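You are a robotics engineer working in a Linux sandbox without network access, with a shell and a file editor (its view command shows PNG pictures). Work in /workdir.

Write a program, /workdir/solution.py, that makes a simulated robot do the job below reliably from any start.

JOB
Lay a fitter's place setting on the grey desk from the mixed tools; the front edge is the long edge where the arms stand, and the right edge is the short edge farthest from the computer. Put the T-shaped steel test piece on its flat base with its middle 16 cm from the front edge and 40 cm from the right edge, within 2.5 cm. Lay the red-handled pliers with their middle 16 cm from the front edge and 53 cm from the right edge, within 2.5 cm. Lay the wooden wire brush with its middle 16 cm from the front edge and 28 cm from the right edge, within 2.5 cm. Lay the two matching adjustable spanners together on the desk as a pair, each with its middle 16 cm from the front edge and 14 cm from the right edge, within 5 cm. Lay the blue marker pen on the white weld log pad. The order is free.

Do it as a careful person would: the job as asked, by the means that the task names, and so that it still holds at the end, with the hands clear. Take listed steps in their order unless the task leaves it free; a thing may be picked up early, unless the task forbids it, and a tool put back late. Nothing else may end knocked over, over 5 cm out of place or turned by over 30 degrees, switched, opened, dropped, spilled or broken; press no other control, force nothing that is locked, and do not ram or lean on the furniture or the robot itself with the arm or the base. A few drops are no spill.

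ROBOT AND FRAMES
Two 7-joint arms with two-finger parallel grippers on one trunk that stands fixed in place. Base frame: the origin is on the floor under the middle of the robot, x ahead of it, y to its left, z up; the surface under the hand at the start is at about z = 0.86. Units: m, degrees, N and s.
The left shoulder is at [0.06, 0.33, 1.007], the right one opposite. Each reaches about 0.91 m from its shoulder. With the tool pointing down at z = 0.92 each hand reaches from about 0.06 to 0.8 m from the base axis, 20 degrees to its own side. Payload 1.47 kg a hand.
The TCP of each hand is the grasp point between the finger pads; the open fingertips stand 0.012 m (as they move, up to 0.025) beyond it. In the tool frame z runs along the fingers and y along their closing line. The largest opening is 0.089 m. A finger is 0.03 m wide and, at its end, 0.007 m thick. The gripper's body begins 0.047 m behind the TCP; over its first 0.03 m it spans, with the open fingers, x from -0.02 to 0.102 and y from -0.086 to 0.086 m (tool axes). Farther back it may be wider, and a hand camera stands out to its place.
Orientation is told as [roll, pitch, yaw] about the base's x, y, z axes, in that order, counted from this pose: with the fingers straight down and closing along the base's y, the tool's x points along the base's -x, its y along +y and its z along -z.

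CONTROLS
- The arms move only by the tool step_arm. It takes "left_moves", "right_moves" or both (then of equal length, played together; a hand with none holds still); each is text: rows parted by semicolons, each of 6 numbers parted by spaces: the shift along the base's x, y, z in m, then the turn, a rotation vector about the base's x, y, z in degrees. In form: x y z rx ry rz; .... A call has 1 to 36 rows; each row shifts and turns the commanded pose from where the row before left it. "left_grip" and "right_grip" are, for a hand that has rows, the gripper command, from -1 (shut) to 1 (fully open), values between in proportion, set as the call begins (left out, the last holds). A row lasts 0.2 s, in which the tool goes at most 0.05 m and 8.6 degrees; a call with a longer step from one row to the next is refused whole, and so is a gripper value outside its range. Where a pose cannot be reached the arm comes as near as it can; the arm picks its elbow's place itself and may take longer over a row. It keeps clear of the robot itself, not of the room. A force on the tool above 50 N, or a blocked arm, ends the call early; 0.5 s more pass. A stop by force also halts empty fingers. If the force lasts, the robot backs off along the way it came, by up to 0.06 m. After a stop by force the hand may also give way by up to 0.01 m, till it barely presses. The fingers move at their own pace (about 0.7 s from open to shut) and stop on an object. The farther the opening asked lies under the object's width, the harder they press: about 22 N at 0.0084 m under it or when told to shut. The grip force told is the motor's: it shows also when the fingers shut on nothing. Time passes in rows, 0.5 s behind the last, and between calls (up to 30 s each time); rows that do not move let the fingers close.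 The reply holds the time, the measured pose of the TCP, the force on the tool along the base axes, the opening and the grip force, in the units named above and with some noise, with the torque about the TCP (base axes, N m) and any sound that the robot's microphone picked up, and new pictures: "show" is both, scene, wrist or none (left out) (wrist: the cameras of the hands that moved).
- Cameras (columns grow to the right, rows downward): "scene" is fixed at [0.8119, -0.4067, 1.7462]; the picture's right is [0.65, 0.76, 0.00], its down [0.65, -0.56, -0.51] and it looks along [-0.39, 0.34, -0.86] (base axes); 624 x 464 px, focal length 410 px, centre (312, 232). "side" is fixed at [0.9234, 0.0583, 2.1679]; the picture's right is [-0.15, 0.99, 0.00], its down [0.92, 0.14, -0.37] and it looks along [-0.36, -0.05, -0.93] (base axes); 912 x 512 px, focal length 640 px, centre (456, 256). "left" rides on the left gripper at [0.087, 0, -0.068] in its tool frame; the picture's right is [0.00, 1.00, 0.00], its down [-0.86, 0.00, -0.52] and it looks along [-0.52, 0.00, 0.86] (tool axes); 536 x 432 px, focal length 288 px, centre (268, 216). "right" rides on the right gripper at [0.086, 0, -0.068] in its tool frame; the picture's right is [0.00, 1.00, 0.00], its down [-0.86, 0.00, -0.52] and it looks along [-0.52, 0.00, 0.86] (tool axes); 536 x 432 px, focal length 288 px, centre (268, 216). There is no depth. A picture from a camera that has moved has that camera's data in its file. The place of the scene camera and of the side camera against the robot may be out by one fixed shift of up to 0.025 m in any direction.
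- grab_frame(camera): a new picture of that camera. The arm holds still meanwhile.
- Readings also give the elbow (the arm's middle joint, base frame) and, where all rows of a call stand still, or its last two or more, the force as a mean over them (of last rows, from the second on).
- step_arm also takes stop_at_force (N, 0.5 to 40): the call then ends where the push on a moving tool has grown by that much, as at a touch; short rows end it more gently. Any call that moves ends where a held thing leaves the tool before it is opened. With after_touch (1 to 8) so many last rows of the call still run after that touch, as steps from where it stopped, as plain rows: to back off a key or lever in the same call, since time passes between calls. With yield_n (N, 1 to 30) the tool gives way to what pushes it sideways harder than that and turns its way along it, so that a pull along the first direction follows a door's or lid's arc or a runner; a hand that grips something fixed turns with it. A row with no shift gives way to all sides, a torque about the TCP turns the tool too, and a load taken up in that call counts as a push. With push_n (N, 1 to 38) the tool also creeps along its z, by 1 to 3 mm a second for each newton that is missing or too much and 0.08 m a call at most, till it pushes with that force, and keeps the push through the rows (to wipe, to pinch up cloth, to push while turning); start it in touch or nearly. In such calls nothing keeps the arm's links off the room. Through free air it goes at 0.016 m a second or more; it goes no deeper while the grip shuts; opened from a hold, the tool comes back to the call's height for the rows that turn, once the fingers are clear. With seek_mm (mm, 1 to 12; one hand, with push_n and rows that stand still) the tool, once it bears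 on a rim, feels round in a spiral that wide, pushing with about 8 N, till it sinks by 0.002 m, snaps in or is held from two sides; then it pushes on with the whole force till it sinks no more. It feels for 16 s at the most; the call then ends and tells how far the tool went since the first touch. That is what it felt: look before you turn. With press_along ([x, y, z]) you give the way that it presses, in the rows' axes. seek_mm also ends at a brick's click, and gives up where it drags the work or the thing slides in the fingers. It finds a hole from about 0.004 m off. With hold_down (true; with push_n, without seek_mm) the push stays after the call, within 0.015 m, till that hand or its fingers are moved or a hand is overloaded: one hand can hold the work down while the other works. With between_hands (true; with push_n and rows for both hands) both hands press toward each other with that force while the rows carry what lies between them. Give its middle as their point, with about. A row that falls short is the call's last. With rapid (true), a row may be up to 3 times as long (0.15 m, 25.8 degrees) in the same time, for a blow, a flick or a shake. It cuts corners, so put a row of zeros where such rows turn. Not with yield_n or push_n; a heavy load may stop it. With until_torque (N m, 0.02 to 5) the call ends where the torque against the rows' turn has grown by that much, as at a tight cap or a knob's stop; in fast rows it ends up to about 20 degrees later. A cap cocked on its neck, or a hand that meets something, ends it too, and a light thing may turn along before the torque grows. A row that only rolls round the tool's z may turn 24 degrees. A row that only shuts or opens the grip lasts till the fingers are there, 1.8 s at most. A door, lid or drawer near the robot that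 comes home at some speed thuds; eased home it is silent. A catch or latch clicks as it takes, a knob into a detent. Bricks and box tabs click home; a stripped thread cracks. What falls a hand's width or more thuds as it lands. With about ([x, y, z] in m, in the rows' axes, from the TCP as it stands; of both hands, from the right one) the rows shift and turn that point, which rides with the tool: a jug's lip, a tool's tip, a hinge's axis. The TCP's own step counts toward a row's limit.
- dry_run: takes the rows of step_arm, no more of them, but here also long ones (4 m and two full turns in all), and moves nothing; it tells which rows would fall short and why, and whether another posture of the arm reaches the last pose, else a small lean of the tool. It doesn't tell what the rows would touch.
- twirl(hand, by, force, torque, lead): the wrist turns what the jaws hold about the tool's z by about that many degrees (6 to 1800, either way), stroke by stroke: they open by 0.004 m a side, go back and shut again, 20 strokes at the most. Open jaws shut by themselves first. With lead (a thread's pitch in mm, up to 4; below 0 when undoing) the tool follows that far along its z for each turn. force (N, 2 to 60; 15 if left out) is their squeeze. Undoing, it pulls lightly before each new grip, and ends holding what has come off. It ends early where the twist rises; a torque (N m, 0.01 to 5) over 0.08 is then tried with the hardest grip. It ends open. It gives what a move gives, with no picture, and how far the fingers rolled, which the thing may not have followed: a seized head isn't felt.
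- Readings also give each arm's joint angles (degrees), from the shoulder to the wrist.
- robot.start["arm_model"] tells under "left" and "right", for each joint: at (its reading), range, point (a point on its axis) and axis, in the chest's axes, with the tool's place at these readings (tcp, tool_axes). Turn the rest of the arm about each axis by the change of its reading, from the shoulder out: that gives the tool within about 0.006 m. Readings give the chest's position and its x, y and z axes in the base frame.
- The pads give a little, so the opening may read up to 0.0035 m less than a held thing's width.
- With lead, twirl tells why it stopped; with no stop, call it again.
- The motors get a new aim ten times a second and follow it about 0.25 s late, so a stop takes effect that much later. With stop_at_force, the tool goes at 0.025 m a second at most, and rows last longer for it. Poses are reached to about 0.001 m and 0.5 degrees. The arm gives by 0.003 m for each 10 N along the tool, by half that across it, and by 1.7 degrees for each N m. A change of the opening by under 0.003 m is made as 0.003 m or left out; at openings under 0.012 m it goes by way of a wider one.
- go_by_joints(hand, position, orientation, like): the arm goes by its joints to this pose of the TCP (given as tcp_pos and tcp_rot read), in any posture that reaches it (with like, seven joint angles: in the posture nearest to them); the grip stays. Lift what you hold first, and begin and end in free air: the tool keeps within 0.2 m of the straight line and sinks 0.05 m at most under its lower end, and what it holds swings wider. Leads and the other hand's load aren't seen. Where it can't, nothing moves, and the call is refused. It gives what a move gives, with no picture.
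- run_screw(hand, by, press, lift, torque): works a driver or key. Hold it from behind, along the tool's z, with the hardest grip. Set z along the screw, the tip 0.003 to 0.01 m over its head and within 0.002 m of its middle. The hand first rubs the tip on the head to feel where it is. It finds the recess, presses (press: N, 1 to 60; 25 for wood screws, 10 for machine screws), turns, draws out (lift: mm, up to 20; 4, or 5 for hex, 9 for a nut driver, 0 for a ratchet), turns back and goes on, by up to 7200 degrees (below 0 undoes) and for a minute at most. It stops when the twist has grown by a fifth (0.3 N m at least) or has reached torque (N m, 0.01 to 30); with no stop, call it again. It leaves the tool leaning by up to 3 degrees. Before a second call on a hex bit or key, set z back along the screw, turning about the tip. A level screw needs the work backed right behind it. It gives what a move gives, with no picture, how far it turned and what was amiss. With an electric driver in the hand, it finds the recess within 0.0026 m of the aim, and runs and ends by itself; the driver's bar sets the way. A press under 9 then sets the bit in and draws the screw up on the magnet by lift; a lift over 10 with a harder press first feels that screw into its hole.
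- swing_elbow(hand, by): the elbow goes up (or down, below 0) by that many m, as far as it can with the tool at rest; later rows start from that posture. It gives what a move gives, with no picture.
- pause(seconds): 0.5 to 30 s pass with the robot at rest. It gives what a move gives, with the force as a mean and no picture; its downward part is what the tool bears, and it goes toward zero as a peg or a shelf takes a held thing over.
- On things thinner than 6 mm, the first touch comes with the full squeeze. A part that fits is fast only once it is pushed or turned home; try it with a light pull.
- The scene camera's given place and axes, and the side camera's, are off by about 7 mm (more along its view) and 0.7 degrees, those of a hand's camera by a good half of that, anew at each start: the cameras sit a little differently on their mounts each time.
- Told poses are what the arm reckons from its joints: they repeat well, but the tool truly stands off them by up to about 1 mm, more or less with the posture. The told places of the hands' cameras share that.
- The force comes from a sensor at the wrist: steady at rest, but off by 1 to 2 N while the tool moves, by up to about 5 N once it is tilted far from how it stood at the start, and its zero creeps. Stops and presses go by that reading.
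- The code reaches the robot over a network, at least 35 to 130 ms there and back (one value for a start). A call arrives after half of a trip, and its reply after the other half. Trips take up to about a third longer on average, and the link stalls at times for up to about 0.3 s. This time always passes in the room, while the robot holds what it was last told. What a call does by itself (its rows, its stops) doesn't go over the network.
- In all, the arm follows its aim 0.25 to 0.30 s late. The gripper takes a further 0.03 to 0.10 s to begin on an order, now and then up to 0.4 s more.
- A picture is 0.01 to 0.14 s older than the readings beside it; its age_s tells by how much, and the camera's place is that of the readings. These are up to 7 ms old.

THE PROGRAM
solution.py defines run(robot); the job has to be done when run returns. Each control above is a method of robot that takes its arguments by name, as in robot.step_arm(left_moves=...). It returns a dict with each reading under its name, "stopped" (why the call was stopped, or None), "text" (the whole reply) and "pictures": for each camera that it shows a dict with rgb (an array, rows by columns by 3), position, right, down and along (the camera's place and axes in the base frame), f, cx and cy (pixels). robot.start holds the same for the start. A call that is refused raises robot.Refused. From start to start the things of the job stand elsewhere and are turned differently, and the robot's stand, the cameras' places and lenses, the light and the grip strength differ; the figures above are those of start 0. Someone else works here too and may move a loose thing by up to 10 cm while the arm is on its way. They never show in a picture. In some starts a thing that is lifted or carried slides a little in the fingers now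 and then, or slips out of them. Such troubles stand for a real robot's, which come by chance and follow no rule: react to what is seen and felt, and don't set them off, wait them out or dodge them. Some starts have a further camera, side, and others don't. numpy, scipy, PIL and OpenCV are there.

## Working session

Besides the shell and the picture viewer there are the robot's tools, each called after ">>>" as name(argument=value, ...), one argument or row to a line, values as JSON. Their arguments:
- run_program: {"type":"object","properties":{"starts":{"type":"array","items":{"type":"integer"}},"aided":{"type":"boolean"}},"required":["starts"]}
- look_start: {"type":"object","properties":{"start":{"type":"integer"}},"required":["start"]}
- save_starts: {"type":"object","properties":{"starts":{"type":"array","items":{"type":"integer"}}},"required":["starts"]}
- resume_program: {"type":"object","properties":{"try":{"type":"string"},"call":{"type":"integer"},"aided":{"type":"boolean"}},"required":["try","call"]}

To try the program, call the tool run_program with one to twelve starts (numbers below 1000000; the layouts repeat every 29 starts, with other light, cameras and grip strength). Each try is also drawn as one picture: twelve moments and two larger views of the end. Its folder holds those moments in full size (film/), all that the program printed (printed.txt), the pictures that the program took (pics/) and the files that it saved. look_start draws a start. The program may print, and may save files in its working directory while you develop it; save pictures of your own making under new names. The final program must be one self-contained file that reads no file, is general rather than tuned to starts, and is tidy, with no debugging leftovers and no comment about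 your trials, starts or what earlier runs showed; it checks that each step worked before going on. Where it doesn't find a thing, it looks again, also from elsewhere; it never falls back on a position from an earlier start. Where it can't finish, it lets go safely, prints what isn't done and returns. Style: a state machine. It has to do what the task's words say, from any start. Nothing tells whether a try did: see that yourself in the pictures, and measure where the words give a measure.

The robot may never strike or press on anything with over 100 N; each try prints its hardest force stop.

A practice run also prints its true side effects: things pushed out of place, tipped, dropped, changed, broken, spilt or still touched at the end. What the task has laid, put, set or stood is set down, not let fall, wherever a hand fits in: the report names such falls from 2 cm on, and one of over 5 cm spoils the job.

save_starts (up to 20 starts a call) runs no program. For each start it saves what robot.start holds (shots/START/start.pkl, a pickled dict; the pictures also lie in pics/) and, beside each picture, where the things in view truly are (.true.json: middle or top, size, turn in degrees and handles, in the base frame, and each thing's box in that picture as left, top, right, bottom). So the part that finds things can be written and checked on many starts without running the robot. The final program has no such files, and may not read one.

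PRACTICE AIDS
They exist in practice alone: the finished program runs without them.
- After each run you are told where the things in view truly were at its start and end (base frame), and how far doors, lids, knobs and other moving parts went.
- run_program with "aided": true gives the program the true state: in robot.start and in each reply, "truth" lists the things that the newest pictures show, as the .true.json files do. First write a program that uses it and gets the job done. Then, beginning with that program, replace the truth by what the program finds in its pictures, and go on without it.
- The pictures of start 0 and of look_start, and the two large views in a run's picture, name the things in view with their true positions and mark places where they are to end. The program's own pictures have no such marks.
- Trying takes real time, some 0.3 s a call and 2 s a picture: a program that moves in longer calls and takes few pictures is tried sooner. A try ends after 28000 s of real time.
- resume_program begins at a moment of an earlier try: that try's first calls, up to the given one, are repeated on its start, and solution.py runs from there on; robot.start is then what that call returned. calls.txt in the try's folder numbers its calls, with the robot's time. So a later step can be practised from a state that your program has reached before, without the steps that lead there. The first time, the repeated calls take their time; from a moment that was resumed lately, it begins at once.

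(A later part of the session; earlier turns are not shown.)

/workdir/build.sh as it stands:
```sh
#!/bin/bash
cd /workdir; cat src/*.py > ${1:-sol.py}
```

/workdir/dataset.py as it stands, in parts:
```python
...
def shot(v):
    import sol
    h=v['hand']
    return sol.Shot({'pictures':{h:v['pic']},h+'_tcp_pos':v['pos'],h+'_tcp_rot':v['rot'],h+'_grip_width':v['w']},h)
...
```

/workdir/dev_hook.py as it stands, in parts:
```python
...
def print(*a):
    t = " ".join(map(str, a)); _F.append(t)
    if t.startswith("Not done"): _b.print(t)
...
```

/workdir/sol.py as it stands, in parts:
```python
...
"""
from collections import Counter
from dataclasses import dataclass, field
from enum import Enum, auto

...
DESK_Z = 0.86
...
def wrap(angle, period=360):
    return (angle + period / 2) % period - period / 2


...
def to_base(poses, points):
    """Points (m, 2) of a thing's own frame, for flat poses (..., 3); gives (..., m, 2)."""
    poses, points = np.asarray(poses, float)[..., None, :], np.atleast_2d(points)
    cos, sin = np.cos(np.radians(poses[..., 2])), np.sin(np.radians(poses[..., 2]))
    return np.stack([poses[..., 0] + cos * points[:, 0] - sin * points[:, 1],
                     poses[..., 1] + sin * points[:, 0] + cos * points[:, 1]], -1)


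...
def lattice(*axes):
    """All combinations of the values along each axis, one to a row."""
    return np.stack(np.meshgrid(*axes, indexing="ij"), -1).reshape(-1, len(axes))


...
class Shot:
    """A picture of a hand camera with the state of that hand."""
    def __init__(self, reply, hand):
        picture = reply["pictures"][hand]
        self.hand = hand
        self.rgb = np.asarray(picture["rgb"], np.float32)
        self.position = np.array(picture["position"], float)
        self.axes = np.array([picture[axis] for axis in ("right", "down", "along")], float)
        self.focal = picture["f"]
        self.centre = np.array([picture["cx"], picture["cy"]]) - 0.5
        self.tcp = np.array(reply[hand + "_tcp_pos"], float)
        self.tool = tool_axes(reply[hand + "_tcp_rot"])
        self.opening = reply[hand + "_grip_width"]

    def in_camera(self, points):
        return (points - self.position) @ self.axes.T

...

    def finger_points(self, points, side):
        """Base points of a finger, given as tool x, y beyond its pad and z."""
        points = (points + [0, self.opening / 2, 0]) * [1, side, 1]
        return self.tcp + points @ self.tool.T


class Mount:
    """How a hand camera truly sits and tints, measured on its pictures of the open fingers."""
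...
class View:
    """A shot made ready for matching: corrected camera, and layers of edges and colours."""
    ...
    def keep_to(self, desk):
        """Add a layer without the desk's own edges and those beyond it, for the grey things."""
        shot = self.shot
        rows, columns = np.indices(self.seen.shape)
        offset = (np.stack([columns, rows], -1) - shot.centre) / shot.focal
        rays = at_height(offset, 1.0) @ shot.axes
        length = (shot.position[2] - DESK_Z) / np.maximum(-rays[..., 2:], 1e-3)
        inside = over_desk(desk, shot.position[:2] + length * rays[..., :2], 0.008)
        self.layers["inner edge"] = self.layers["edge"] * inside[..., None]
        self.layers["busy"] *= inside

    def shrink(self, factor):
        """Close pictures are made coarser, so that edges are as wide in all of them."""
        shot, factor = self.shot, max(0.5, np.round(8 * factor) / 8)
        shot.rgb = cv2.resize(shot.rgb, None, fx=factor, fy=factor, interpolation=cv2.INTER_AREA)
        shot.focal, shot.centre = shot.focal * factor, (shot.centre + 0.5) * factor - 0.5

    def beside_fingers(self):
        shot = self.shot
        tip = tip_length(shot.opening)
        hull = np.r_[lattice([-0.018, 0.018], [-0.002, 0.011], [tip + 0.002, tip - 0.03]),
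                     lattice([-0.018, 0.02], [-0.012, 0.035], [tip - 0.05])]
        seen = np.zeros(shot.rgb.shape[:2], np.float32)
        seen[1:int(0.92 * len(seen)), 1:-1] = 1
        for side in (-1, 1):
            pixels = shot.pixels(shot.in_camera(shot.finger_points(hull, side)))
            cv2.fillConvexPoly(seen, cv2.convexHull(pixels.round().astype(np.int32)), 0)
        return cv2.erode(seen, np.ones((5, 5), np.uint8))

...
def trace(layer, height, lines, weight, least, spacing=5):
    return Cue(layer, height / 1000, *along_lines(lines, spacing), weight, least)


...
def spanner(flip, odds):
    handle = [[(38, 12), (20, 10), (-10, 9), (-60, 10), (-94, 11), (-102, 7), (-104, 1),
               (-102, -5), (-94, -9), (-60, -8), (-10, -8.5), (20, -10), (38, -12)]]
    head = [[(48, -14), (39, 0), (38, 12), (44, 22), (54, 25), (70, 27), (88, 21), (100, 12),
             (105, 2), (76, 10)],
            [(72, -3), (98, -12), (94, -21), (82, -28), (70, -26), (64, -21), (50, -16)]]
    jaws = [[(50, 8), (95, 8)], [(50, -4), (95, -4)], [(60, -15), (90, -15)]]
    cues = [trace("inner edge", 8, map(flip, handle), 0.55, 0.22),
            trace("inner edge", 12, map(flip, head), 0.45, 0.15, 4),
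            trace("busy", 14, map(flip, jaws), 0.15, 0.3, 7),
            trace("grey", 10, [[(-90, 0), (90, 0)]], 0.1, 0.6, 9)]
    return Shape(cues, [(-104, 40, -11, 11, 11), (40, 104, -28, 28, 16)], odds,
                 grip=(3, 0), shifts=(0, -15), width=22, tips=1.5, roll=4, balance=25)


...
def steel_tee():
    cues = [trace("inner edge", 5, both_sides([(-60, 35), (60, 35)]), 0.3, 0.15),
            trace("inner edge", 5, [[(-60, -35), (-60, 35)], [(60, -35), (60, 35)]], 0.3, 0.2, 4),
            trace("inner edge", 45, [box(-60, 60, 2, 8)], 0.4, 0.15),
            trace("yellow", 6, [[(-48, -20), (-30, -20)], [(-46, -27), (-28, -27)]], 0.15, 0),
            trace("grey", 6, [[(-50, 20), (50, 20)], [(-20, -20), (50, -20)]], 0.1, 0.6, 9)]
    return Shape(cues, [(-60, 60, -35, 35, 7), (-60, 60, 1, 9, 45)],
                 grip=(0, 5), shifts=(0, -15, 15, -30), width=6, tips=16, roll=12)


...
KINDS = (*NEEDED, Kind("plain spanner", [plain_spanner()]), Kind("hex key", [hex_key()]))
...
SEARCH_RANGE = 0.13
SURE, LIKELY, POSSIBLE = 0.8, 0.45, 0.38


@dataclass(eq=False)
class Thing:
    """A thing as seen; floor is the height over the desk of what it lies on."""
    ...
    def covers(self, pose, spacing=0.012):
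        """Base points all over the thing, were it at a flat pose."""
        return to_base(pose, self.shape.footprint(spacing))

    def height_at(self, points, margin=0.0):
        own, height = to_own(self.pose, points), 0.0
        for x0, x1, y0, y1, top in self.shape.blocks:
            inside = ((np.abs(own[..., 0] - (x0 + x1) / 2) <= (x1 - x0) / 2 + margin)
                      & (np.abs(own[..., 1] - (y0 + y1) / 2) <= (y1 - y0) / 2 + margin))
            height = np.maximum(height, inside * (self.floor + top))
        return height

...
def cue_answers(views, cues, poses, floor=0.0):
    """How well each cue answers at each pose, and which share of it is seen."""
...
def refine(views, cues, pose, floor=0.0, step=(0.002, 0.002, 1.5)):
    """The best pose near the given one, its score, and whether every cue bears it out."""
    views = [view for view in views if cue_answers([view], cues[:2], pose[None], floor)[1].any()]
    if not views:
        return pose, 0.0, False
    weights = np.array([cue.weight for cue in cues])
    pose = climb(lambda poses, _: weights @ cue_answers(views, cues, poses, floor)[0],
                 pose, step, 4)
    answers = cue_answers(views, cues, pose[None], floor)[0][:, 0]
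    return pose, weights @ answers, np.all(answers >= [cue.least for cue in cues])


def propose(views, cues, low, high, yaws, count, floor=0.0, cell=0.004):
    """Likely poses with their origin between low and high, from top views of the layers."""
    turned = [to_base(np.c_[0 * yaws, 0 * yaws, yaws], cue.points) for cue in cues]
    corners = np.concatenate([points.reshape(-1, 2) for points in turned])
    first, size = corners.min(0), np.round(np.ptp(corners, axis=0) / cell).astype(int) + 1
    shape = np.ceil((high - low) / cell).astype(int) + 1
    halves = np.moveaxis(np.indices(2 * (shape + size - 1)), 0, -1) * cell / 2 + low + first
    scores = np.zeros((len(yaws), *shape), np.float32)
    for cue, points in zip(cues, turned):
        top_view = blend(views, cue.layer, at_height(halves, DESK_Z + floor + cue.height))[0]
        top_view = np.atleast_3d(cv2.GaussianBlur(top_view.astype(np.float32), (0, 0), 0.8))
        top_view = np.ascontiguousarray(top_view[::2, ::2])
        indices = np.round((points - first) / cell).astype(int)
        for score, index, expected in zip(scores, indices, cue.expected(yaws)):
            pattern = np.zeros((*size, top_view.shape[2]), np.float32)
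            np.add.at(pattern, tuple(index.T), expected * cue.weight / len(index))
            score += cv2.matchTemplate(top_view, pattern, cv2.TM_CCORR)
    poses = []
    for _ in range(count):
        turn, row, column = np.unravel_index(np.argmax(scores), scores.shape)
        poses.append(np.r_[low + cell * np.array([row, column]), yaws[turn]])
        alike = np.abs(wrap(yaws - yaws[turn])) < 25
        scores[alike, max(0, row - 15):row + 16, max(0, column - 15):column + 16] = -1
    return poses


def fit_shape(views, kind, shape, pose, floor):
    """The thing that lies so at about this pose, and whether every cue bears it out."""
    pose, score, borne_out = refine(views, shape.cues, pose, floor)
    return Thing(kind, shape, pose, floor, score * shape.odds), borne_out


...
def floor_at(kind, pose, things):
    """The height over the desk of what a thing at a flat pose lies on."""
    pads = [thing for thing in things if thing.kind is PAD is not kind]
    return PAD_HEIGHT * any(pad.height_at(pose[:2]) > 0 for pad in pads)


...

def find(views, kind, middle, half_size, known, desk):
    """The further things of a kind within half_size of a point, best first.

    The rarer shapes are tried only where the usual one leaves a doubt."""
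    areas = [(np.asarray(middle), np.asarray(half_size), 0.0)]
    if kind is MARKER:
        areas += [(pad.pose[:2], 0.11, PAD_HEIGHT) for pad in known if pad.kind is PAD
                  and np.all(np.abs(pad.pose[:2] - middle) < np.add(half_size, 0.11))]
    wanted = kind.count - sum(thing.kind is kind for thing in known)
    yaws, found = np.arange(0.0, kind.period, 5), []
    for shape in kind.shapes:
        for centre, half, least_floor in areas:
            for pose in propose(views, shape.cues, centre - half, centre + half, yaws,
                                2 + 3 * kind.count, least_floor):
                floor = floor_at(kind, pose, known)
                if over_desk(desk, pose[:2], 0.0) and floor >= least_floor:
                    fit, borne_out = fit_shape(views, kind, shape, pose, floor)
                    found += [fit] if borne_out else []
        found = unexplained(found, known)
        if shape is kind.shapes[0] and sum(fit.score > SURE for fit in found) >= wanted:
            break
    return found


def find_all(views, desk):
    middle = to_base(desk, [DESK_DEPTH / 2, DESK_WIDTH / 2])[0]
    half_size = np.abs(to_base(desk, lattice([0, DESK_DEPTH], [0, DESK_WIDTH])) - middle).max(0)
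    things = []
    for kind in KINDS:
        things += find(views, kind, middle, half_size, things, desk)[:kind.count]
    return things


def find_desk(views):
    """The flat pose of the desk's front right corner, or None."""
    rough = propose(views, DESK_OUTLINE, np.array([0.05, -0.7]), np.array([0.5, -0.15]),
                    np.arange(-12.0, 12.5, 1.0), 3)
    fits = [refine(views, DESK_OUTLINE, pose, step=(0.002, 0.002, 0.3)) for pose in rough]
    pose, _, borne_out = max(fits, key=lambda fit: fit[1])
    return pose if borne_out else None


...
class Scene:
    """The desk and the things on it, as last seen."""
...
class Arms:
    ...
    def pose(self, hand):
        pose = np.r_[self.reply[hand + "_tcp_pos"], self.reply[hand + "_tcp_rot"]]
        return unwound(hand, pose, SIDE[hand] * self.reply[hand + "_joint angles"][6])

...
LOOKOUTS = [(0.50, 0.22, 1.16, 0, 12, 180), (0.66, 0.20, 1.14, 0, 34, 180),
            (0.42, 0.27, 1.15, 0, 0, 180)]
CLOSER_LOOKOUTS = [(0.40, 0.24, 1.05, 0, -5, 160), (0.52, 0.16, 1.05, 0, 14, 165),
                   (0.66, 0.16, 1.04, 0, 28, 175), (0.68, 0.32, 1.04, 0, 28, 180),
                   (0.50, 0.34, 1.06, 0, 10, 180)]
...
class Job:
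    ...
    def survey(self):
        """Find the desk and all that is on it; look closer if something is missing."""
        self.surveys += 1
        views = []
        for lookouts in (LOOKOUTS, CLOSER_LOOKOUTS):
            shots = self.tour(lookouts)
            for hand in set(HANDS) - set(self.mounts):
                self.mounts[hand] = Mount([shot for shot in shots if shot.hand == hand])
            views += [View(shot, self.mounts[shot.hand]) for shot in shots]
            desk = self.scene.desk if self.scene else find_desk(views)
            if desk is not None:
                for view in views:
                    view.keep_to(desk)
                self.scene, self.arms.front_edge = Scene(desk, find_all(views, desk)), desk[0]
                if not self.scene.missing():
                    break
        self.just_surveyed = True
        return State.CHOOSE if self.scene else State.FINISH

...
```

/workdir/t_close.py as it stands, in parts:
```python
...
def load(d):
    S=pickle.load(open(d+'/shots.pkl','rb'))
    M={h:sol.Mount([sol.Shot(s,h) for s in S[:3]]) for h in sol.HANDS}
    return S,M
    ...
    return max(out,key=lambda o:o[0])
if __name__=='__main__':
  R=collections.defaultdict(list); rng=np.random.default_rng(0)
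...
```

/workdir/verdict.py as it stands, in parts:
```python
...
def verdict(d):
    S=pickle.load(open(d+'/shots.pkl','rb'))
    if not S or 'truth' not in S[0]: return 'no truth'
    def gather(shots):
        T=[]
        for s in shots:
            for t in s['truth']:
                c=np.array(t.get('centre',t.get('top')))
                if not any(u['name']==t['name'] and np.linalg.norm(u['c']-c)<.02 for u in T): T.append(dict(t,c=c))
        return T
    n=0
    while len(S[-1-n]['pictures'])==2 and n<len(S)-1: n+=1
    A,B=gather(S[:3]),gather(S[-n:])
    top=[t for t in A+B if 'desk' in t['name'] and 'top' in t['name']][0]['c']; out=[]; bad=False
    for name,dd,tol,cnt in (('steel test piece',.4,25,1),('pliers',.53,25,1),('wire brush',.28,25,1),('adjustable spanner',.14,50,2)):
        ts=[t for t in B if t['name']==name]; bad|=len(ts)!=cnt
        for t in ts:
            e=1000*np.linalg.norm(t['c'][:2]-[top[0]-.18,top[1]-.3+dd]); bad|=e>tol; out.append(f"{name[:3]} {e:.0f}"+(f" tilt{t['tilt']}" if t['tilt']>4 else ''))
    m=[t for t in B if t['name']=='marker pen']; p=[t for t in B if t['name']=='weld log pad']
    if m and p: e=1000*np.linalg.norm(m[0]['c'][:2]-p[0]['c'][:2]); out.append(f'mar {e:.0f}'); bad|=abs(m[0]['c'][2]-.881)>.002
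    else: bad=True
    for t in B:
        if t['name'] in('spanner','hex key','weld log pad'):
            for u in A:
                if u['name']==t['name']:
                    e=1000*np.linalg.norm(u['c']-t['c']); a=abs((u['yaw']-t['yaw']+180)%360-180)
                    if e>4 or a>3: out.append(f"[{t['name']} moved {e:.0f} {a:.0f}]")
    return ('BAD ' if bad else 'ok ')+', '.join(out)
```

```bash
cd /workdir && nproc && cat > t_survey.py <<'EOF'
# Survey regression: every two-handed tour in the logged runs, against the truth.
import sys,glob,pickle,numpy as np,cv2,importlib
from multiprocessing import Pool
cv2.setNumThreads(1)
sol=importlib.import_module('sol')
np.set_printoptions(precision=2,suppress=True,linewidth=200)
def tours(S):
    out=[];cur=[]
    for s in S:
        if len(s['pictures'])==2: cur.append(s)
        elif cur: out.append(cur);cur=[]
    if cur: out.append(cur)
    return out
def truth(shots):
    T=[]
    for s in shots:
        for t in s['truth']:
            c=np.array(t.get('centre',t.get('top')))
            if not any(u['name']==t['name'] and np.linalg.norm(u['c']-c)<.02 for u in T): T.append(dict(t,c=c))
    return T
def one(d):
    S=pickle.load(open(d+'/shots.pkl','rb'))
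    if not S or 'truth' not in S[0]: return []
    res=[];M=None;desk=None
    for ti,tour in enumerate(tours(S)):
        if len(tour)<3 or (len(sys.argv)>2 and sys.argv[2]=='first' and ti): continue
        tour=tour[:3]
        shots=[sol.Shot(s,h) for s in tour for h in sol.HANDS]
        if M is None: M={h:sol.Mount([s for s in shots if s.hand==h]) for h in sol.HANDS}
        V=[sol.View(s,M[s.hand]) for s in shots]
        if desk is None: desk=sol.find_desk(V)
        for v in V: v.keep_to(desk)
        T=truth(tour); known=[]
        middle=desk[:2]+[.34,.4125]
        for k in sol.KINDS:
            F=sol.find(V,k,middle,np.array([.345,.42]),known,desk); known+=F[:k.count]
            Q=[np.r_[sol.to_base(np.r_[t['c'][:2],t['yaw']],[0,.008*(k is sol.PLIERS)])[0],t['yaw']] for t in T if t['name']==k.name.replace('plain ','')]
            used=set()
            for q in Q:
                m=[i for i,f in enumerate(F) if np.hypot(*(f.pose-q)[:2])<.02 and abs(sol.wrap(f.pose[2]-q[2],k.period))<15]
                if m: f=F[m[0]]; used.add(m[0]); tag='ok' if m[0]<k.count else 'OUTRANKED'
                else:
                    f=max((sol.fit_shape(V,k,sh,q,sol.floor_at(k,q,known))[0] for sh in k.shapes),key=lambda f:f.score); tag='MISSED'
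                a=sol.cue_answers(V,f.shape.cues,f.pose[None],f.floor)[0][:,0]
                res.append((k.name,tag,d[5:]+f'.{ti}',f.score,a,np.array([c.least for c in f.shape.cues]),np.r_[(f.pose-q)[:2]*1000,sol.wrap(f.pose[2]-q[2],k.period)],k.shapes.index(f.shape),q))
            for i,f in enumerate(F):
                if i not in used:
                    a=sol.cue_answers(V,f.shape.cues,f.pose[None],f.floor)[0][:,0]
                    res.append((k.name,'FALSE' if i<k.count else 'spare',d[5:]+f'.{ti}',f.score,a,None,f.pose,k.shapes.index(f.shape),None))
    return res
if __name__=='__main__':
    dirs=[d for p in sys.argv[1].split(',') for d in sorted(glob.glob(f'runs/{p}_start*')) if glob.glob(d+'/shots.pkl')]
    with Pool() as P: R=sum(P.map(one,dirs,1),[])
    pickle.dump(R,open('v/survey.pkl','wb'))
    for k in sol.KINDS:
        ok=[r for r in R if r[0]==k.name and r[1]=='ok']; ok0=[r for r in ok if r[7]==0]
        A=np.array([r[4] for r in ok0])
        print(k.name,len(ok),'score min %.2f'%min(r[3] for r in ok),'err max',np.abs([r[6] for r in ok]).max(0),'\n    cue least',ok0[0][5],'min',A.min(0),'p5',np.percentile(A,5,axis=0),'median',np.median(A,0))
        for r in R:
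            if r[0]==k.name and r[1] not in('ok','spare'): print('    ',r[1],r[2],'%.2f'%r[3],r[4],r[6],'shape',r[7],r[8])
        for r in sorted([r for r in R if r[0]==k.name and r[1]=='spare'],key=lambda r:-r[3])[:3]: print('     spare',r[2],'%.2f'%r[3],r[4],r[6],'shape',r[7])
EOF
time OMP_NUM_THREADS=1 OPENBLAS_NUM_THREADS=1 python3 t_survey.py 013,014,015,016,017,018,019,022
```

```text
2
weld log pad 120 score min 0.98 err max [3.75 3.   0.69] 
    cue least [0.6 0. ] min [0.78 0.93] p5 [0.91 0.98] median [0.97 1.  ]
     spare 016_start17.0 0.73 [0.61 0.59] [ 0.37  0.29 -0.38] shape 0
     spare 017_start104.0 0.72 [0.61 0.56] [ 0.36  0.3  -0.56] shape 0
     spare 019_start133.0 0.72 [0.61 0.54] [ 0.36  0.3  -0.56] shape 0
pliers 120 score min 0.73 err max [ 9.08  8.5  11.5 ] 
    cue least [0.3 0.6] min [0.61 0.97] p5 [0.7 1. ] median [0.81 1.  ]
wire brush 120 score min 0.75 err max [7.75 5.5  1.5 ] 
    cue least [0.3 0.5] min [0.65 0.82] p5 [0.73 0.9 ] median [0.86 0.99]
marker pen 120 score min 0.73 err max [7.25 5.5  3.12] 
    cue least [0.3  0.5  0.5  0.35] min [0.5  0.81 1.   0.46] p5 [0.56 0.85 1.   0.53] median [0.68 1.   1.   0.65]
     spare 017_start110.0 0.68 [0.39 1.   1.   0.4 ] [ 0.9  -0.25 12.06] shape 0
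     spare 016_start23.0 0.67 [0.39 1.   1.   0.4 ] [ 0.91 -0.25 12.19] shape 0
     spare 016_start1.0 0.64 [0.35 1.   0.95 0.36] [ 0.87 -0.22 10.62] shape 0
adjustable spanner 233 score min 0.49 err max [12.25 10.75  6.  ] 
    cue least [0.22 0.15 0.3  0.6 ] min [0.32 0.17 0.37 0.97] p5 [0.47 0.27 0.57 1.  ] median [0.64 0.41 0.66 1.  ]
     MISSED 013_start22.0 0.49 [0.57 0.06 0.32 0.98] [0.75 1.   0.38] shape 0 [ 0.79  0.01 -9.  ]
     MISSED 013_start22.1 0.49 [0.48 0.17 0.37 0.99] [ 0.   -3.5  -0.56] shape 0 [ 0.79  0.01 -9.  ]
     MISSED 013_start22.2 0.48 [0.57 0.08 0.26 0.99] [4.5  0.   0.38] shape 0 [ 0.79  0.01 -9.  ]
     MISSED 014_start22.1 0.48 [0.46 0.16 0.37 0.98] [-0.5  -3.5  -0.56] shape 0 [ 0.79  0.01 -9.  ]
     MISSED 014_start22.2 0.49 [0.54 0.09 0.33 0.98] [2.75 0.5  0.38] shape 0 [ 0.79  0.01 -9.  ]
     MISSED 022_start2023.0 0.59 [0.69 0.12 0.41 0.97] [-0.5   0.25 -0.38] shape 0 [ 0.79  0.01 -9.  ]
     MISSED 022_start2023.1 0.61 [0.73 0.13 0.36 0.98] [ 4.25 -0.5  -0.38] shape 0 [ 0.79  0.01 -9.  ]
     spare 017_start103.0 0.56 [0.74 0.16 0.32 1.  ] [  0.57  -0.33 176.5 ] shape 1
     spare 013_start9.2 0.56 [0.71 0.19 0.34 1.  ] [  0.31  -0.3  168.69] shape 1
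     spare 014_start9.0 0.52 [0.55 0.15 0.31 1.  ] [ 0.58 -0.37 -0.19] shape 0
steel test piece 117 score min 0.60 err max [4.25 4.   1.69] 
    cue least [0.15 0.2  0.15 0.   0.6 ] min [0.31 0.22 0.36 0.26 1.  ] p5 [0.39 0.3  0.4  0.33 1.  ] median [0.59 0.46 0.66 0.63 1.  ]
     MISSED 018_start120.1 0.61 [0.75 0.16 0.42 0.49 1.  ] [ 3.5  -1.5   0.19] shape 0 [   0.46    0.   -180.  ]
     MISSED 019_start131.1 0.57 [0.51 0.22 0.5  0.36 1.  ] [-2.   -0.75 -1.12] shape 0 [0.41 0.   0.  ]
     MISSED 019_start136.1 0.66 [0.74 0.19 0.49 0.54 1.  ] [ 0.25 -1.75  0.19] shape 0 [0.41 0.05 0.  ]
     FALSE 019_start136.1 0.43 [0.64 0.22 0.18 0.   0.98] [  0.42   0.05 180.19] shape 0 None
     spare 016_start23.0 0.47 [0.18 0.29 0.58 0.   0.95] [  0.39   0.26 267.56] shape 0
     spare 017_start110.0 0.45 [0.27 0.31 0.44 0.   0.95] [  0.39   0.27 266.81] shape 0
     spare 019_start126.0 0.39 [0.21 0.29 0.35 0.   1.  ] [  0.39   0.12 270.38] shape 0
plain spanner 97 score min 0.51 err max [4.25 4.25 3.75] 
    cue least [0.25 0.2  0.6 ] min [0.44 0.25 1.  ] p5 [0.47 0.31 1.  ] median [0.63 0.4  1.  ]
     MISSED 013_start22.1 0.53 [0.56 0.3  1.  ] [-1.25 -3.5   0.75] shape 0 [ 0.78 -0.07  0.  ]
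     FALSE 013_start22.1 0.56 [0.6  0.32 1.  ] [  0.78  -0.07 177.94] shape 0 None
     MISSED 014_start9.1 0.62 [0.7  0.34 1.  ] [-3.25 -1.   -0.56] shape 0 [ 0.76 -0.17  0.  ]
     MISSED 014_start9.2 0.61 [0.61 0.41 1.  ] [-3.   -2.    0.75] shape 0 [ 0.76 -0.17  0.  ]
     MISSED 015_start10.0 0.48 [0.44 0.31 1.  ] [-0.25  1.75 -0.75] shape 0 [ 0.64 -0.07  0.  ]
     MISSED 015_start10.1 0.56 [0.57 0.36 1.  ] [-0.25  0.75 -0.38] shape 0 [ 0.64 -0.07  0.  ]
     MISSED 015_start19.1 0.51 [0.48 0.34 1.  ] [ 0.5   0.   -0.75] shape 0 [ 0.65 -0.12  0.  ]
     MISSED 016_start1.0 0.64 [0.74 0.35 1.  ] [-3.   0.5  0. ] shape 0 [ 0.78 -0.12  0.  ]
     MISSED 016_start17.1 0.62 [0.68 0.35 1.  ] [-0.5  -0.5   0.38] shape 0 [ 0.73 -0.17  0.  ]
     MISSED 016_start25.0 0.61 [0.59 0.44 1.  ] [-0.25 -2.5   1.31] shape 0 [ 0.68 -0.2   0.  ]
     MISSED 016_start28.0 0.53 [0.48 0.39 1.  ] [-3.75 -1.5   0.94] shape 0 [ 0.68 -0.1   0.  ]
     MISSED 017_start101.0 0.51 [0.45 0.37 1.  ] [-0.75 -0.5   0.38] shape 0 [ 0.65 -0.07  0.  ]
     MISSED 017_start101.1 0.57 [0.57 0.36 1.  ] [-0.5   0.75 -0.38] shape 0 [ 0.65 -0.07  0.  ]
     MISSED 017_start106.1 0.58 [0.59 0.36 1.  ] [-2.   -0.75  0.56] shape 0 [ 0.65 -0.12  0.  ]
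     MISSED 017_start112.0 0.58 [0.53 0.43 1.  ] [ 0.5  -1.5   1.31] shape 0 [ 0.68 -0.2   0.  ]
     MISSED 018_start116.0 0.55 [0.54 0.36 1.  ] [ 0.   -1.    0.38] shape 0 [ 0.64 -0.12  0.  ]
     MISSED 018_start116.1 0.52 [0.49 0.36 1.  ] [ 0.25 -0.75  0.19] shape 0 [ 0.64 -0.12  0.  ]
     MISSED 018_start118.1 0.60 [0.56 0.43 1.  ] [0.   0.25 0.19] shape 0 [ 0.68 -0.09  0.  ]
     MISSED 019_start126.0 0.50 [0.43 0.37 1.  ] [ 2.5  -2.    1.88] shape 0 [ 0.64 -0.07  0.  ]
     MISSED 019_start126.1 0.55 [0.41 0.49 1.  ] [-0.25 -2.25  1.5 ] shape 0 [ 0.64 -0.07  0.  ]
     MISSED 019_start129.0 0.54 [0.51 0.37 1.  ] [-1.5  0.  -1.5] shape 0 [ 0.65 -0.17  0.  ]
     MISSED 019_start129.1 0.57 [0.61 0.33 1.  ] [-3.   -1.   -2.62] shape 0 [ 0.65 -0.17  0.  ]
     MISSED 019_start130.1 0.56 [0.42 0.49 1.  ] [-0.75 -0.75  0.94] shape 0 [ 0.65 -0.07  0.  ]
     MISSED 019_start131.1 0.56 [0.61 0.31 1.  ] [ 0.   -2.   -0.19] shape 0 [ 0.73 -0.11  0.  ]
     spare 017_start103.0 0.58 [0.66 0.31 1.  ] [  0.64  -0.33 180.  ] shape 0
     spare 013_start9.2 0.54 [0.52 0.36 1.  ] [  0.32  -0.3  352.81] shape 0
hex key 120 score min 0.85 err max [3.25 3.75 1.31] 
    cue least [0.45 0.4 ] min [0.68 0.7 ] p5 [0.77 0.75] median [0.85 0.95]
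real	7m37.410s
user	14m47.892s
sys	0m8.924s
```

```bash
cd /workdir && python3 - <<'EOF'
def sub(path, old, new):
    path='src/'+path
    s=open(path).read(); assert s.count(old)==1,(path,old,s.count(old)); open(path,'w').write(s.replace(old,new))
# head and jaws may overhang the desk
sub('b_view.py','''        self.layers["busy"] *= inside
''','')
sub('c_kinds.py','''trace("inner edge", 12, map(flip, head), 0.45, 0.15, 4)''','''trace("edge", 12, map(flip, head), 0.45, 0.15, 4)''')
sub('c_kinds.py','''[(60, -35), (60, 35)]], 0.3, 0.2, 4)''','''[(60, -35), (60, 35)]], 0.3, 0.15, 4)''')
f='d_find.py'
sub(f,'''SURE, LIKELY, POSSIBLE = 0.8, 0.45, 0.38
''','''SURE, LIKELY, POSSIBLE = 0.8, 0.45, 0.38
FULL_SUPPORT, WEAK_SUPPORT = 1.0, 0.6
''')
sub(f,'''    """The best pose near the given one, its score, and whether every cue bears it out."""
''','''    """The best pose near the given one, its score, and the support of its weakest cue."""
''')
sub(f,'''        return pose, 0.0, False
''','''        return pose, 0.0, 0.0
''')
sub(f,'''    return pose, weights @ answers, np.all(answers >= [cue.least for cue in cues])
''','''    support = min(answer / cue.least for answer, cue in zip(answers, cues) if cue.least)
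    return pose, weights @ answers, support
''')
sub(f,'''def propose(views, cues, low, high, yaws, count, floor=0.0, cell=0.004):
    """Likely poses with their origin between low and high, from top views of the layers."""
''','''def propose(views, cues, low, high, yaws, count, floor=0.0, taken=(), cell=0.004):
    """Likely poses with their origin between low and high and off the things in taken."""
''')
sub(f,'''    poses = []
    for _ in range(count):
        turn, row, column = np.unravel_index(np.argmax(scores), scores.shape)
        poses.append(np.r_[low + cell * np.array([row, column]), yaws[turn]])
''','''    origins, poses = np.moveaxis(np.indices(shape), 0, -1) * cell + low, []
    for thing in taken:
        scores[:, thing.height_at(origins, 0.008) > 0] = -1
    for _ in range(count):
        turn, row, column = np.unravel_index(np.argmax(scores), scores.shape)
        poses.append(np.r_[origins[row, column], yaws[turn]])
''')
sub(f,'''    """The thing that lies so at about this pose, and whether every cue bears it out."""
    pose, score, borne_out = refine(views, shape.cues, pose, floor)
    return Thing(kind, shape, pose, floor, score * shape.odds), borne_out
''','''    """The thing that lies so at about this pose, and its support."""
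    pose, score, support = refine(views, shape.cues, pose, floor)
    return Thing(kind, shape, pose, floor, score * shape.odds), support
''')
sub(f,'''def find(views, kind, middle, half_size, known, desk):
''','''def find(views, kind, middle, half_size, known, desk, least_support=FULL_SUPPORT):
''')
sub(f,'''    for shape in kind.shapes:
        for centre, half, least_floor in areas:
            for pose in propose(views, shape.cues, centre - half, centre + half, yaws,
                                2 + 3 * kind.count, least_floor):
''','''    for shape in kind.shapes:
        taken = () if shape.coloured else known
        for centre, half, least_floor in areas:
            for pose in propose(views, shape.cues, centre - half, centre + half, yaws,
                                2 + 3 * kind.count, least_floor, taken):
''')
sub(f,'''                    fit, borne_out = fit_shape(views, kind, shape, pose, floor)
                    found += [fit] if borne_out else []
''','''                    fit, support = fit_shape(views, kind, shape, pose, floor)
                    found += [fit] if support >= least_support else []
''')
sub(f,'''def find_all(views, desk):
''','''def find_all(views, desk, supports):
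    """All things on the desk; what is missing with one support is sought with the next."""
''')
sub(f,'''    for kind in KINDS:
        things += find(views, kind, middle, half_size, things, desk)[:kind.count]
''','''    for support in supports:
        for kind in KINDS:
            wanted = kind.count - sum(thing.kind is kind for thing in things)
            if wanted:
                things += find(views, kind, middle, half_size, things, desk, support)[:wanted]
''')
sub(f,'''    pose, _, borne_out = max(fits, key=lambda fit: fit[1])
    return pose if borne_out else None
''','''    pose, _, support = max(fits, key=lambda fit: fit[1])
    return pose if support >= FULL_SUPPORT else None
''')
f='h_machine.py'
sub(f,'''        for lookouts in (LOOKOUTS, CLOSER_LOOKOUTS):
''','''        for lookouts, supports in ((LOOKOUTS, [FULL_SUPPORT]),
                                   (CLOSER_LOOKOUTS, [FULL_SUPPORT, WEAK_SUPPORT])):
''')
sub(f,'''                self.scene, self.arms.front_edge = Scene(desk, find_all(views, desk)), desk[0]
''','''                self.scene = Scene(desk, find_all(views, desk, supports))
                self.arms.front_edge = desk[0]
''')
EOF
./build.sh; awk 'length>100' sol.py; sed -i 's/\[:3\]: print(.     spare/[:5]: print('"'"'     spare/' t_survey.py; time OMP_NUM_THREADS=1 OPENBLAS_NUM_THREADS=1 python3 t_survey.py 013,014,015,016,017,018,019,022
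```

```text
weld log pad 120 score min 0.98 err max [3.75 3.   0.69] 
    cue least [0.6 0. ] min [0.78 0.93] p5 [0.91 0.98] median [0.97 1.  ]
     spare 016_start17.0 0.73 [0.61 0.59] [ 0.37  0.29 -0.38] shape 0
     spare 017_start104.0 0.72 [0.61 0.56] [ 0.36  0.3  -0.56] shape 0
     spare 019_start133.0 0.72 [0.61 0.54] [ 0.36  0.3  -0.56] shape 0
pliers 120 score min 0.73 err max [ 9.08  8.5  11.5 ] 
    cue least [0.3 0.6] min [0.61 0.97] p5 [0.7 1. ] median [0.81 1.  ]
wire brush 120 score min 0.75 err max [7.75 5.5  1.5 ] 
    cue least [0.3 0.5] min [0.65 0.82] p5 [0.73 0.9 ] median [0.86 0.99]
marker pen 120 score min 0.73 err max [7.25 5.5  3.12] 
    cue least [0.3  0.5  0.5  0.35] min [0.5  0.81 1.   0.46] p5 [0.56 0.85 1.   0.53] median [0.68 1.   1.   0.65]
     spare 017_start110.0 0.68 [0.39 1.   1.   0.4 ] [ 0.9  -0.25 12.06] shape 0
     spare 016_start23.0 0.67 [0.39 1.   1.   0.4 ] [ 0.91 -0.25 12.19] shape 0
     spare 016_start1.0 0.64 [0.35 1.   0.95 0.36] [ 0.87 -0.22 10.62] shape 0
     spare 016_start24.0 0.64 [0.36 0.97 0.92 0.42] [  0.36   0.28 141.69] shape 0
     spare 017_start111.0 0.61 [0.33 0.93 0.92 0.4 ] [  0.36   0.27 141.5 ] shape 0
adjustable spanner 240 score min 0.57 err max [12.25 10.75  6.  ] 
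    cue least [0.22 0.15 0.3  0.6 ] min [0.32 0.19 0.51 0.96] p5 [0.47 0.31 0.57 1.  ] median [0.64 0.41 0.66 1.  ]
     spare 013_start9.2 0.57 [0.61 0.16 0.39 1.  ] [  0.28  -0.29 172.62] shape 0
     spare 017_start103.0 0.56 [0.74 0.16 0.32 1.  ] [  0.57  -0.33 176.5 ] shape 1
     spare 014_start9.0 0.52 [0.55 0.15 0.31 1.  ] [ 0.58 -0.37 -0.19] shape 0
     spare 018_start120.0 0.52 [0.42 0.39 0.31 0.65] [ 0.82 -0.37  7.25] shape 0
     spare 013_start9.0 0.52 [0.55 0.15 0.31 1.  ] [ 0.58 -0.37 -0.19] shape 0
steel test piece 120 score min 0.57 err max [4.25 4.   1.69] 
    cue least [0.15 0.15 0.15 0.   0.6 ] min [0.31 0.16 0.36 0.26 1.  ] p5 [0.39 0.28 0.41 0.33 1.  ] median [0.59 0.46 0.65 0.62 1.  ]
     spare 016_start23.0 0.47 [0.18 0.29 0.58 0.   0.95] [  0.39   0.26 267.56] shape 0
     spare 017_start110.0 0.45 [0.27 0.31 0.44 0.   0.95] [  0.39   0.27 266.81] shape 0
     spare 019_start126.0 0.39 [0.21 0.29 0.35 0.   1.  ] [  0.39   0.12 270.38] shape 0
plain spanner 116 score min 0.48 err max [4.25 4.25 3.75] 
    cue least [0.25 0.2  0.6 ] min [0.36 0.25 1.  ] p5 [0.46 0.31 1.  ] median [0.61 0.39 1.  ]
     MISSED 013_start22.0 0.55 [0.54 0.37 1.  ] [-1.5  -3.    0.38] shape 0 [ 0.78 -0.07  0.  ]
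     FALSE 013_start22.0 0.56 [0.63 0.3  1.  ] [  0.78  -0.07 177.94] shape 0 None
     MISSED 013_start22.1 0.53 [0.56 0.3  1.  ] [-1.25 -3.5   0.75] shape 0 [ 0.78 -0.07  0.  ]
     FALSE 013_start22.1 0.56 [0.6  0.32 1.  ] [  0.78  -0.07 177.94] shape 0 None
     MISSED 014_start22.0 0.55 [0.56 0.34 1.  ] [ 0.   -3.75  0.94] shape 0 [ 0.78 -0.07  0.  ]
     FALSE 014_start22.0 0.56 [0.58 0.33 1.  ] [  0.77  -0.07 177.75] shape 0 None
     MISSED 014_start22.2 0.57 [0.65 0.3  1.  ] [ 1.25 -2.5  -0.56] shape 0 [ 0.78 -0.07  0.  ]
     FALSE 014_start22.2 0.58 [0.66 0.29 1.  ] [  0.78  -0.07 177.75] shape 0 None
     spare 018_start120.0 0.61 [0.75 0.28 1.  ] [  0.89  -0.37 177.75] shape 0
     spare 017_start103.0 0.58 [0.66 0.31 1.  ] [  0.64  -0.33 180.  ] shape 0
     spare 014_start9.0 0.57 [0.69 0.25 1.  ] [  0.61  -0.37 179.25] shape 0
     spare 013_start9.0 0.57 [0.68 0.26 1.  ] [ 0.57 -0.37 -1.12] shape 0
     spare 013_start9.2 0.54 [0.52 0.36 1.  ] [  0.32  -0.3  352.81] shape 0
hex key 120 score min 0.85 err max [3.25 3.75 1.31] 
    cue least [0.45 0.4 ] min [0.68 0.7 ] p5 [0.77 0.75] median [0.85 0.95]
real	8m9.716s
user	15m46.042s
sys	0m10.152s
```

```bash
cd /workdir && cat > t_margin.py <<'EOF'
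import pickle,numpy as np
from collections import defaultdict
R=pickle.load(open('v/survey.pkl','rb'))
for name in sorted({r[0] for r in R}):
    ok=defaultdict(list); sp=defaultdict(list)
    for r in R:
        if r[0]==name: (ok if r[1]=='ok' else sp if r[1]=='spare' else defaultdict(list))[r[2]].append(r[3])
    m=sorted((round(float(min(ok[k])-max(sp[k])),2),k) for k in sp if ok[k])
    print(name,len(m),m[:6])
EOF
python3 t_margin.py
```

```text
adjustable spanner 18 [(0.11, '017_start103.0'), (0.12, '018_start120.0'), (0.17, '013_start9.2'), (0.21, '018_start121.0'), (0.22, '013_start9.0'), (0.22, '014_start9.0')]
hex key 0 []
marker pen 5 [(0.23, '016_start24.0'), (0.24, '017_start111.0'), (0.26, '016_start1.0'), (0.27, '016_start23.0'), (0.27, '017_start110.0')]
plain spanner 24 [(0.01, '018_start120.0'), (0.05, '019_start126.0'), (0.08, '017_start112.0'), (0.09, '013_start9.2'), (0.09, '017_start103.0'), (0.09, '018_start113.0')]
pliers 0 []
steel test piece 3 [(0.26, '019_start126.0'), (0.41, '017_start110.0'), (0.43, '016_start23.0')]
weld log pad 3 [(0.43, '016_start17.0'), (0.43, '017_start104.0'), (0.43, '019_start133.0')]
wire brush 0 []
```

```bash
cd /workdir && cp -r src src_bak && python3 - <<'EOF'
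def sub(path, old, new):
    path='src/'+path
    s=open(path).read(); assert s.count(old)==1,(path,old,s.count(old)); open(path,'w').write(s.replace(old,new))
sub('a_base.py','''from collections import Counter
''','''from collections import Counter
from copy import copy
''')
f='b_view.py'
sub(f,'''    def finger_points(self, points, side):
''','''    def blank(self, image, points):
        """Zero the part of an image that the hull of base points covers."""
        pixels = self.pixels(self.in_camera(points)).round().astype(np.int32)
        cv2.fillConvexPoly(image, cv2.convexHull(pixels), 0)

    def finger_points(self, points, side):
''')
sub(f,'''            pixels = shot.pixels(shot.in_camera(shot.finger_points(hull, side)))
            cv2.fillConvexPoly(seen, cv2.convexHull(pixels.round().astype(np.int32)), 0)
''','''            shot.blank(seen, shot.finger_points(hull, side))
''')
sub(f,'''    def shrink(self, factor):
''','''    def without(self, things):
        """The same view with the parts that show these things counted as not seen."""
        view = copy(self)
        view.seen = self.seen.copy()
        for thing in things:
            for corners in thing.corners(margin=0.003):
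                self.shot.blank(view.seen, corners)
        return view

    def shrink(self, factor):
''')
f='d_find.py'
sub(f,'''    def height_at(self, points, margin=0.0):
''','''    def corners(self, margin):
        """The corners of each of its blocks, as base points."""
        for x0, x1, y0, y1, top in self.shape.blocks:
            own = lattice([x0 - margin, x1 + margin], [y0 - margin, y1 + margin], [0, top])
            yield np.c_[to_base(self.pose, own[:, :2]), DESK_Z + self.floor + own[:, 2]]

    def height_at(self, points, margin=0.0):
''')
sub(f,'''def propose(views, cues, low, high, yaws, count, floor=0.0, taken=(), cell=0.004):
    """Likely poses with their origin between low and high and off the things in taken."""
''','''def propose(views, cues, low, high, yaws, count, floor=0.0, cell=0.004):
    """Likely poses with their origin between low and high, from top views of the layers."""
''')
sub(f,'''    origins, poses = np.moveaxis(np.indices(shape), 0, -1) * cell + low, []
    for thing in taken:
        scores[:, thing.height_at(origins, 0.008) > 0] = -1
    for _ in range(count):
        turn, row, column = np.unravel_index(np.argmax(scores), scores.shape)
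        poses.append(np.r_[origins[row, column], yaws[turn]])
''','''    poses = []
    for _ in range(count):
        turn, row, column = np.unravel_index(np.argmax(scores), scores.shape)
        poses.append(np.r_[low + cell * np.array([row, column]), yaws[turn]])
''')
sub(f,'''        taken = () if shape.coloured else known
''','')
sub(f,'''2 + 3 * kind.count, least_floor, taken):''','''2 + 3 * kind.count, least_floor):''')
sub(f,'''    areas = [(np.asarray(middle), np.asarray(half_size), 0.0)]
''','''    if not kind.shapes[0].coloured:
        views = [view.without(known) for view in views]
    areas = [(np.asarray(middle), np.asarray(half_size), 0.0)]
''')
EOF
./build.sh; awk 'length>100' sol.py; time OMP_NUM_THREADS=1 OPENBLAS_NUM_THREADS=1 python3 t_survey.py 013,014,015,016,017,018,019,022 | sed -n '/^adjustable/,$p'; python3 t_margin.py
```

```text
adjustable spanner 240 score min 0.57 err max [12.25 10.75  6.  ] 
    cue least [0.22 0.15 0.3  0.6 ] min [0.32 0.19 0.51 0.96] p5 [0.47 0.31 0.57 1.  ] median [0.64 0.41 0.66 1.  ]
     spare 018_start124.0 0.46 [0.4  0.16 0.46 1.  ] [ 0.77 -0.16  5.56] shape 0
     spare 013_start9.2 0.45 [0.45 0.16 0.51 1.  ] [  0.75  -0.17 355.38] shape 1
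     spare 013_start9.1 0.43 [0.42 0.18 0.41 1.  ] [  0.75  -0.17 354.25] shape 1
     spare 014_start9.0 0.41 [0.41 0.17 0.41 1.  ] [  0.75  -0.17 354.62] shape 1
     spare 017_start106.0 0.40 [0.3  0.23 0.39 0.75] [  0.83  -0.22 355.94] shape 0
steel test piece 120 score min 0.57 err max [4.25 4.   1.69] 
    cue least [0.15 0.15 0.15 0.   0.6 ] min [0.31 0.16 0.36 0.26 1.  ] p5 [0.39 0.28 0.41 0.33 1.  ] median [0.59 0.46 0.65 0.62 1.  ]
     spare 019_start126.0 0.40 [0.21 0.28 0.36 0.   1.  ] [  0.39   0.12 270.19] shape 0
     spare 017_start111.0 0.34 [0.21 0.17 0.14 0.   1.  ] [  0.75  -0.07 175.94] shape 0
plain spanner 116 score min 0.48 err max [4.25 4.25 3.75] 
    cue least [0.25 0.2  0.6 ] min [0.36 0.25 1.  ] p5 [0.46 0.31 1.  ] median [0.61 0.39 1.  ]
     MISSED 013_start22.0 0.55 [0.54 0.37 1.  ] [-1.5  -3.    0.38] shape 0 [ 0.78 -0.07  0.  ]
     FALSE 013_start22.0 0.56 [0.63 0.3  1.  ] [  0.78  -0.07 177.94] shape 0 None
     MISSED 013_start22.1 0.53 [0.56 0.3  1.  ] [-1.25 -3.5   0.75] shape 0 [ 0.78 -0.07  0.  ]
     FALSE 013_start22.1 0.56 [0.6  0.32 1.  ] [  0.78  -0.07 177.94] shape 0 None
     MISSED 014_start22.0 0.55 [0.56 0.34 1.  ] [ 0.   -3.75  0.94] shape 0 [ 0.78 -0.07  0.  ]
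     FALSE 014_start22.0 0.56 [0.58 0.33 1.  ] [  0.77  -0.07 177.75] shape 0 None
     MISSED 014_start22.2 0.57 [0.65 0.3  1.  ] [ 1.25 -2.5  -0.56] shape 0 [ 0.78 -0.07  0.  ]
     FALSE 014_start22.2 0.58 [0.66 0.29 1.  ] [  0.78  -0.07 177.75] shape 0 None
     spare 013_start9.2 0.57 [0.49 0.35 1.  ] [  0.32  -0.3  353.19] shape 0
     spare 017_start102.1 0.47 [0.25 0.3  1.  ] [  0.79   0.15 178.69] shape 0
     spare 013_start9.1 0.44 [0.47 0.27 1.  ] [ 0.32 -0.28  2.62] shape 0
     spare 017_start102.0 0.43 [0.25 0.24 1.  ] [  0.79   0.15 178.69] shape 0
     spare 019_start131.1 0.42 [0.24 0.19 1.  ] [  0.79   0.15 179.44] shape 0
hex key 120 score min 0.85 err max [3.25 3.75 1.31] 
    cue least [0.45 0.4 ] min [0.68 0.7 ] p5 [0.77 0.75] median [0.85 0.95]
adjustable spanner 8 [(0.26, '017_start106.0'), (0.27, '018_start124.0'), (0.29, '013_start9.2'), (0.3, '013_start9.1'), (0.32, '014_start9.0'), (0.33, '019_start132.0')]
hex key 0 []
marker pen 5 [(0.23, '016_start24.0'), (0.24, '017_start111.0'), (0.26, '016_start1.0'), (0.27, '016_start23.0'), (0.27, '017_start110.0')]
plain spanner 10 [(0.06, '013_start9.2'), (0.1, '017_start102.1'), (0.14, '017_start102.0'), (0.14, '019_start131.1'), (0.2, '017_start106.1'), (0.21, '014_start9.2')]
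pliers 0 []
steel test piece 2 [(0.26, '019_start126.0'), (0.52, '017_start111.0')]
weld log pad 3 [(0.43, '016_start17.0'), (0.43, '017_start104.0'), (0.43, '019_start133.0')]
wire brush 0 []
real	8m24.184s
user	16m14.827s
sys	0m10.870s
```

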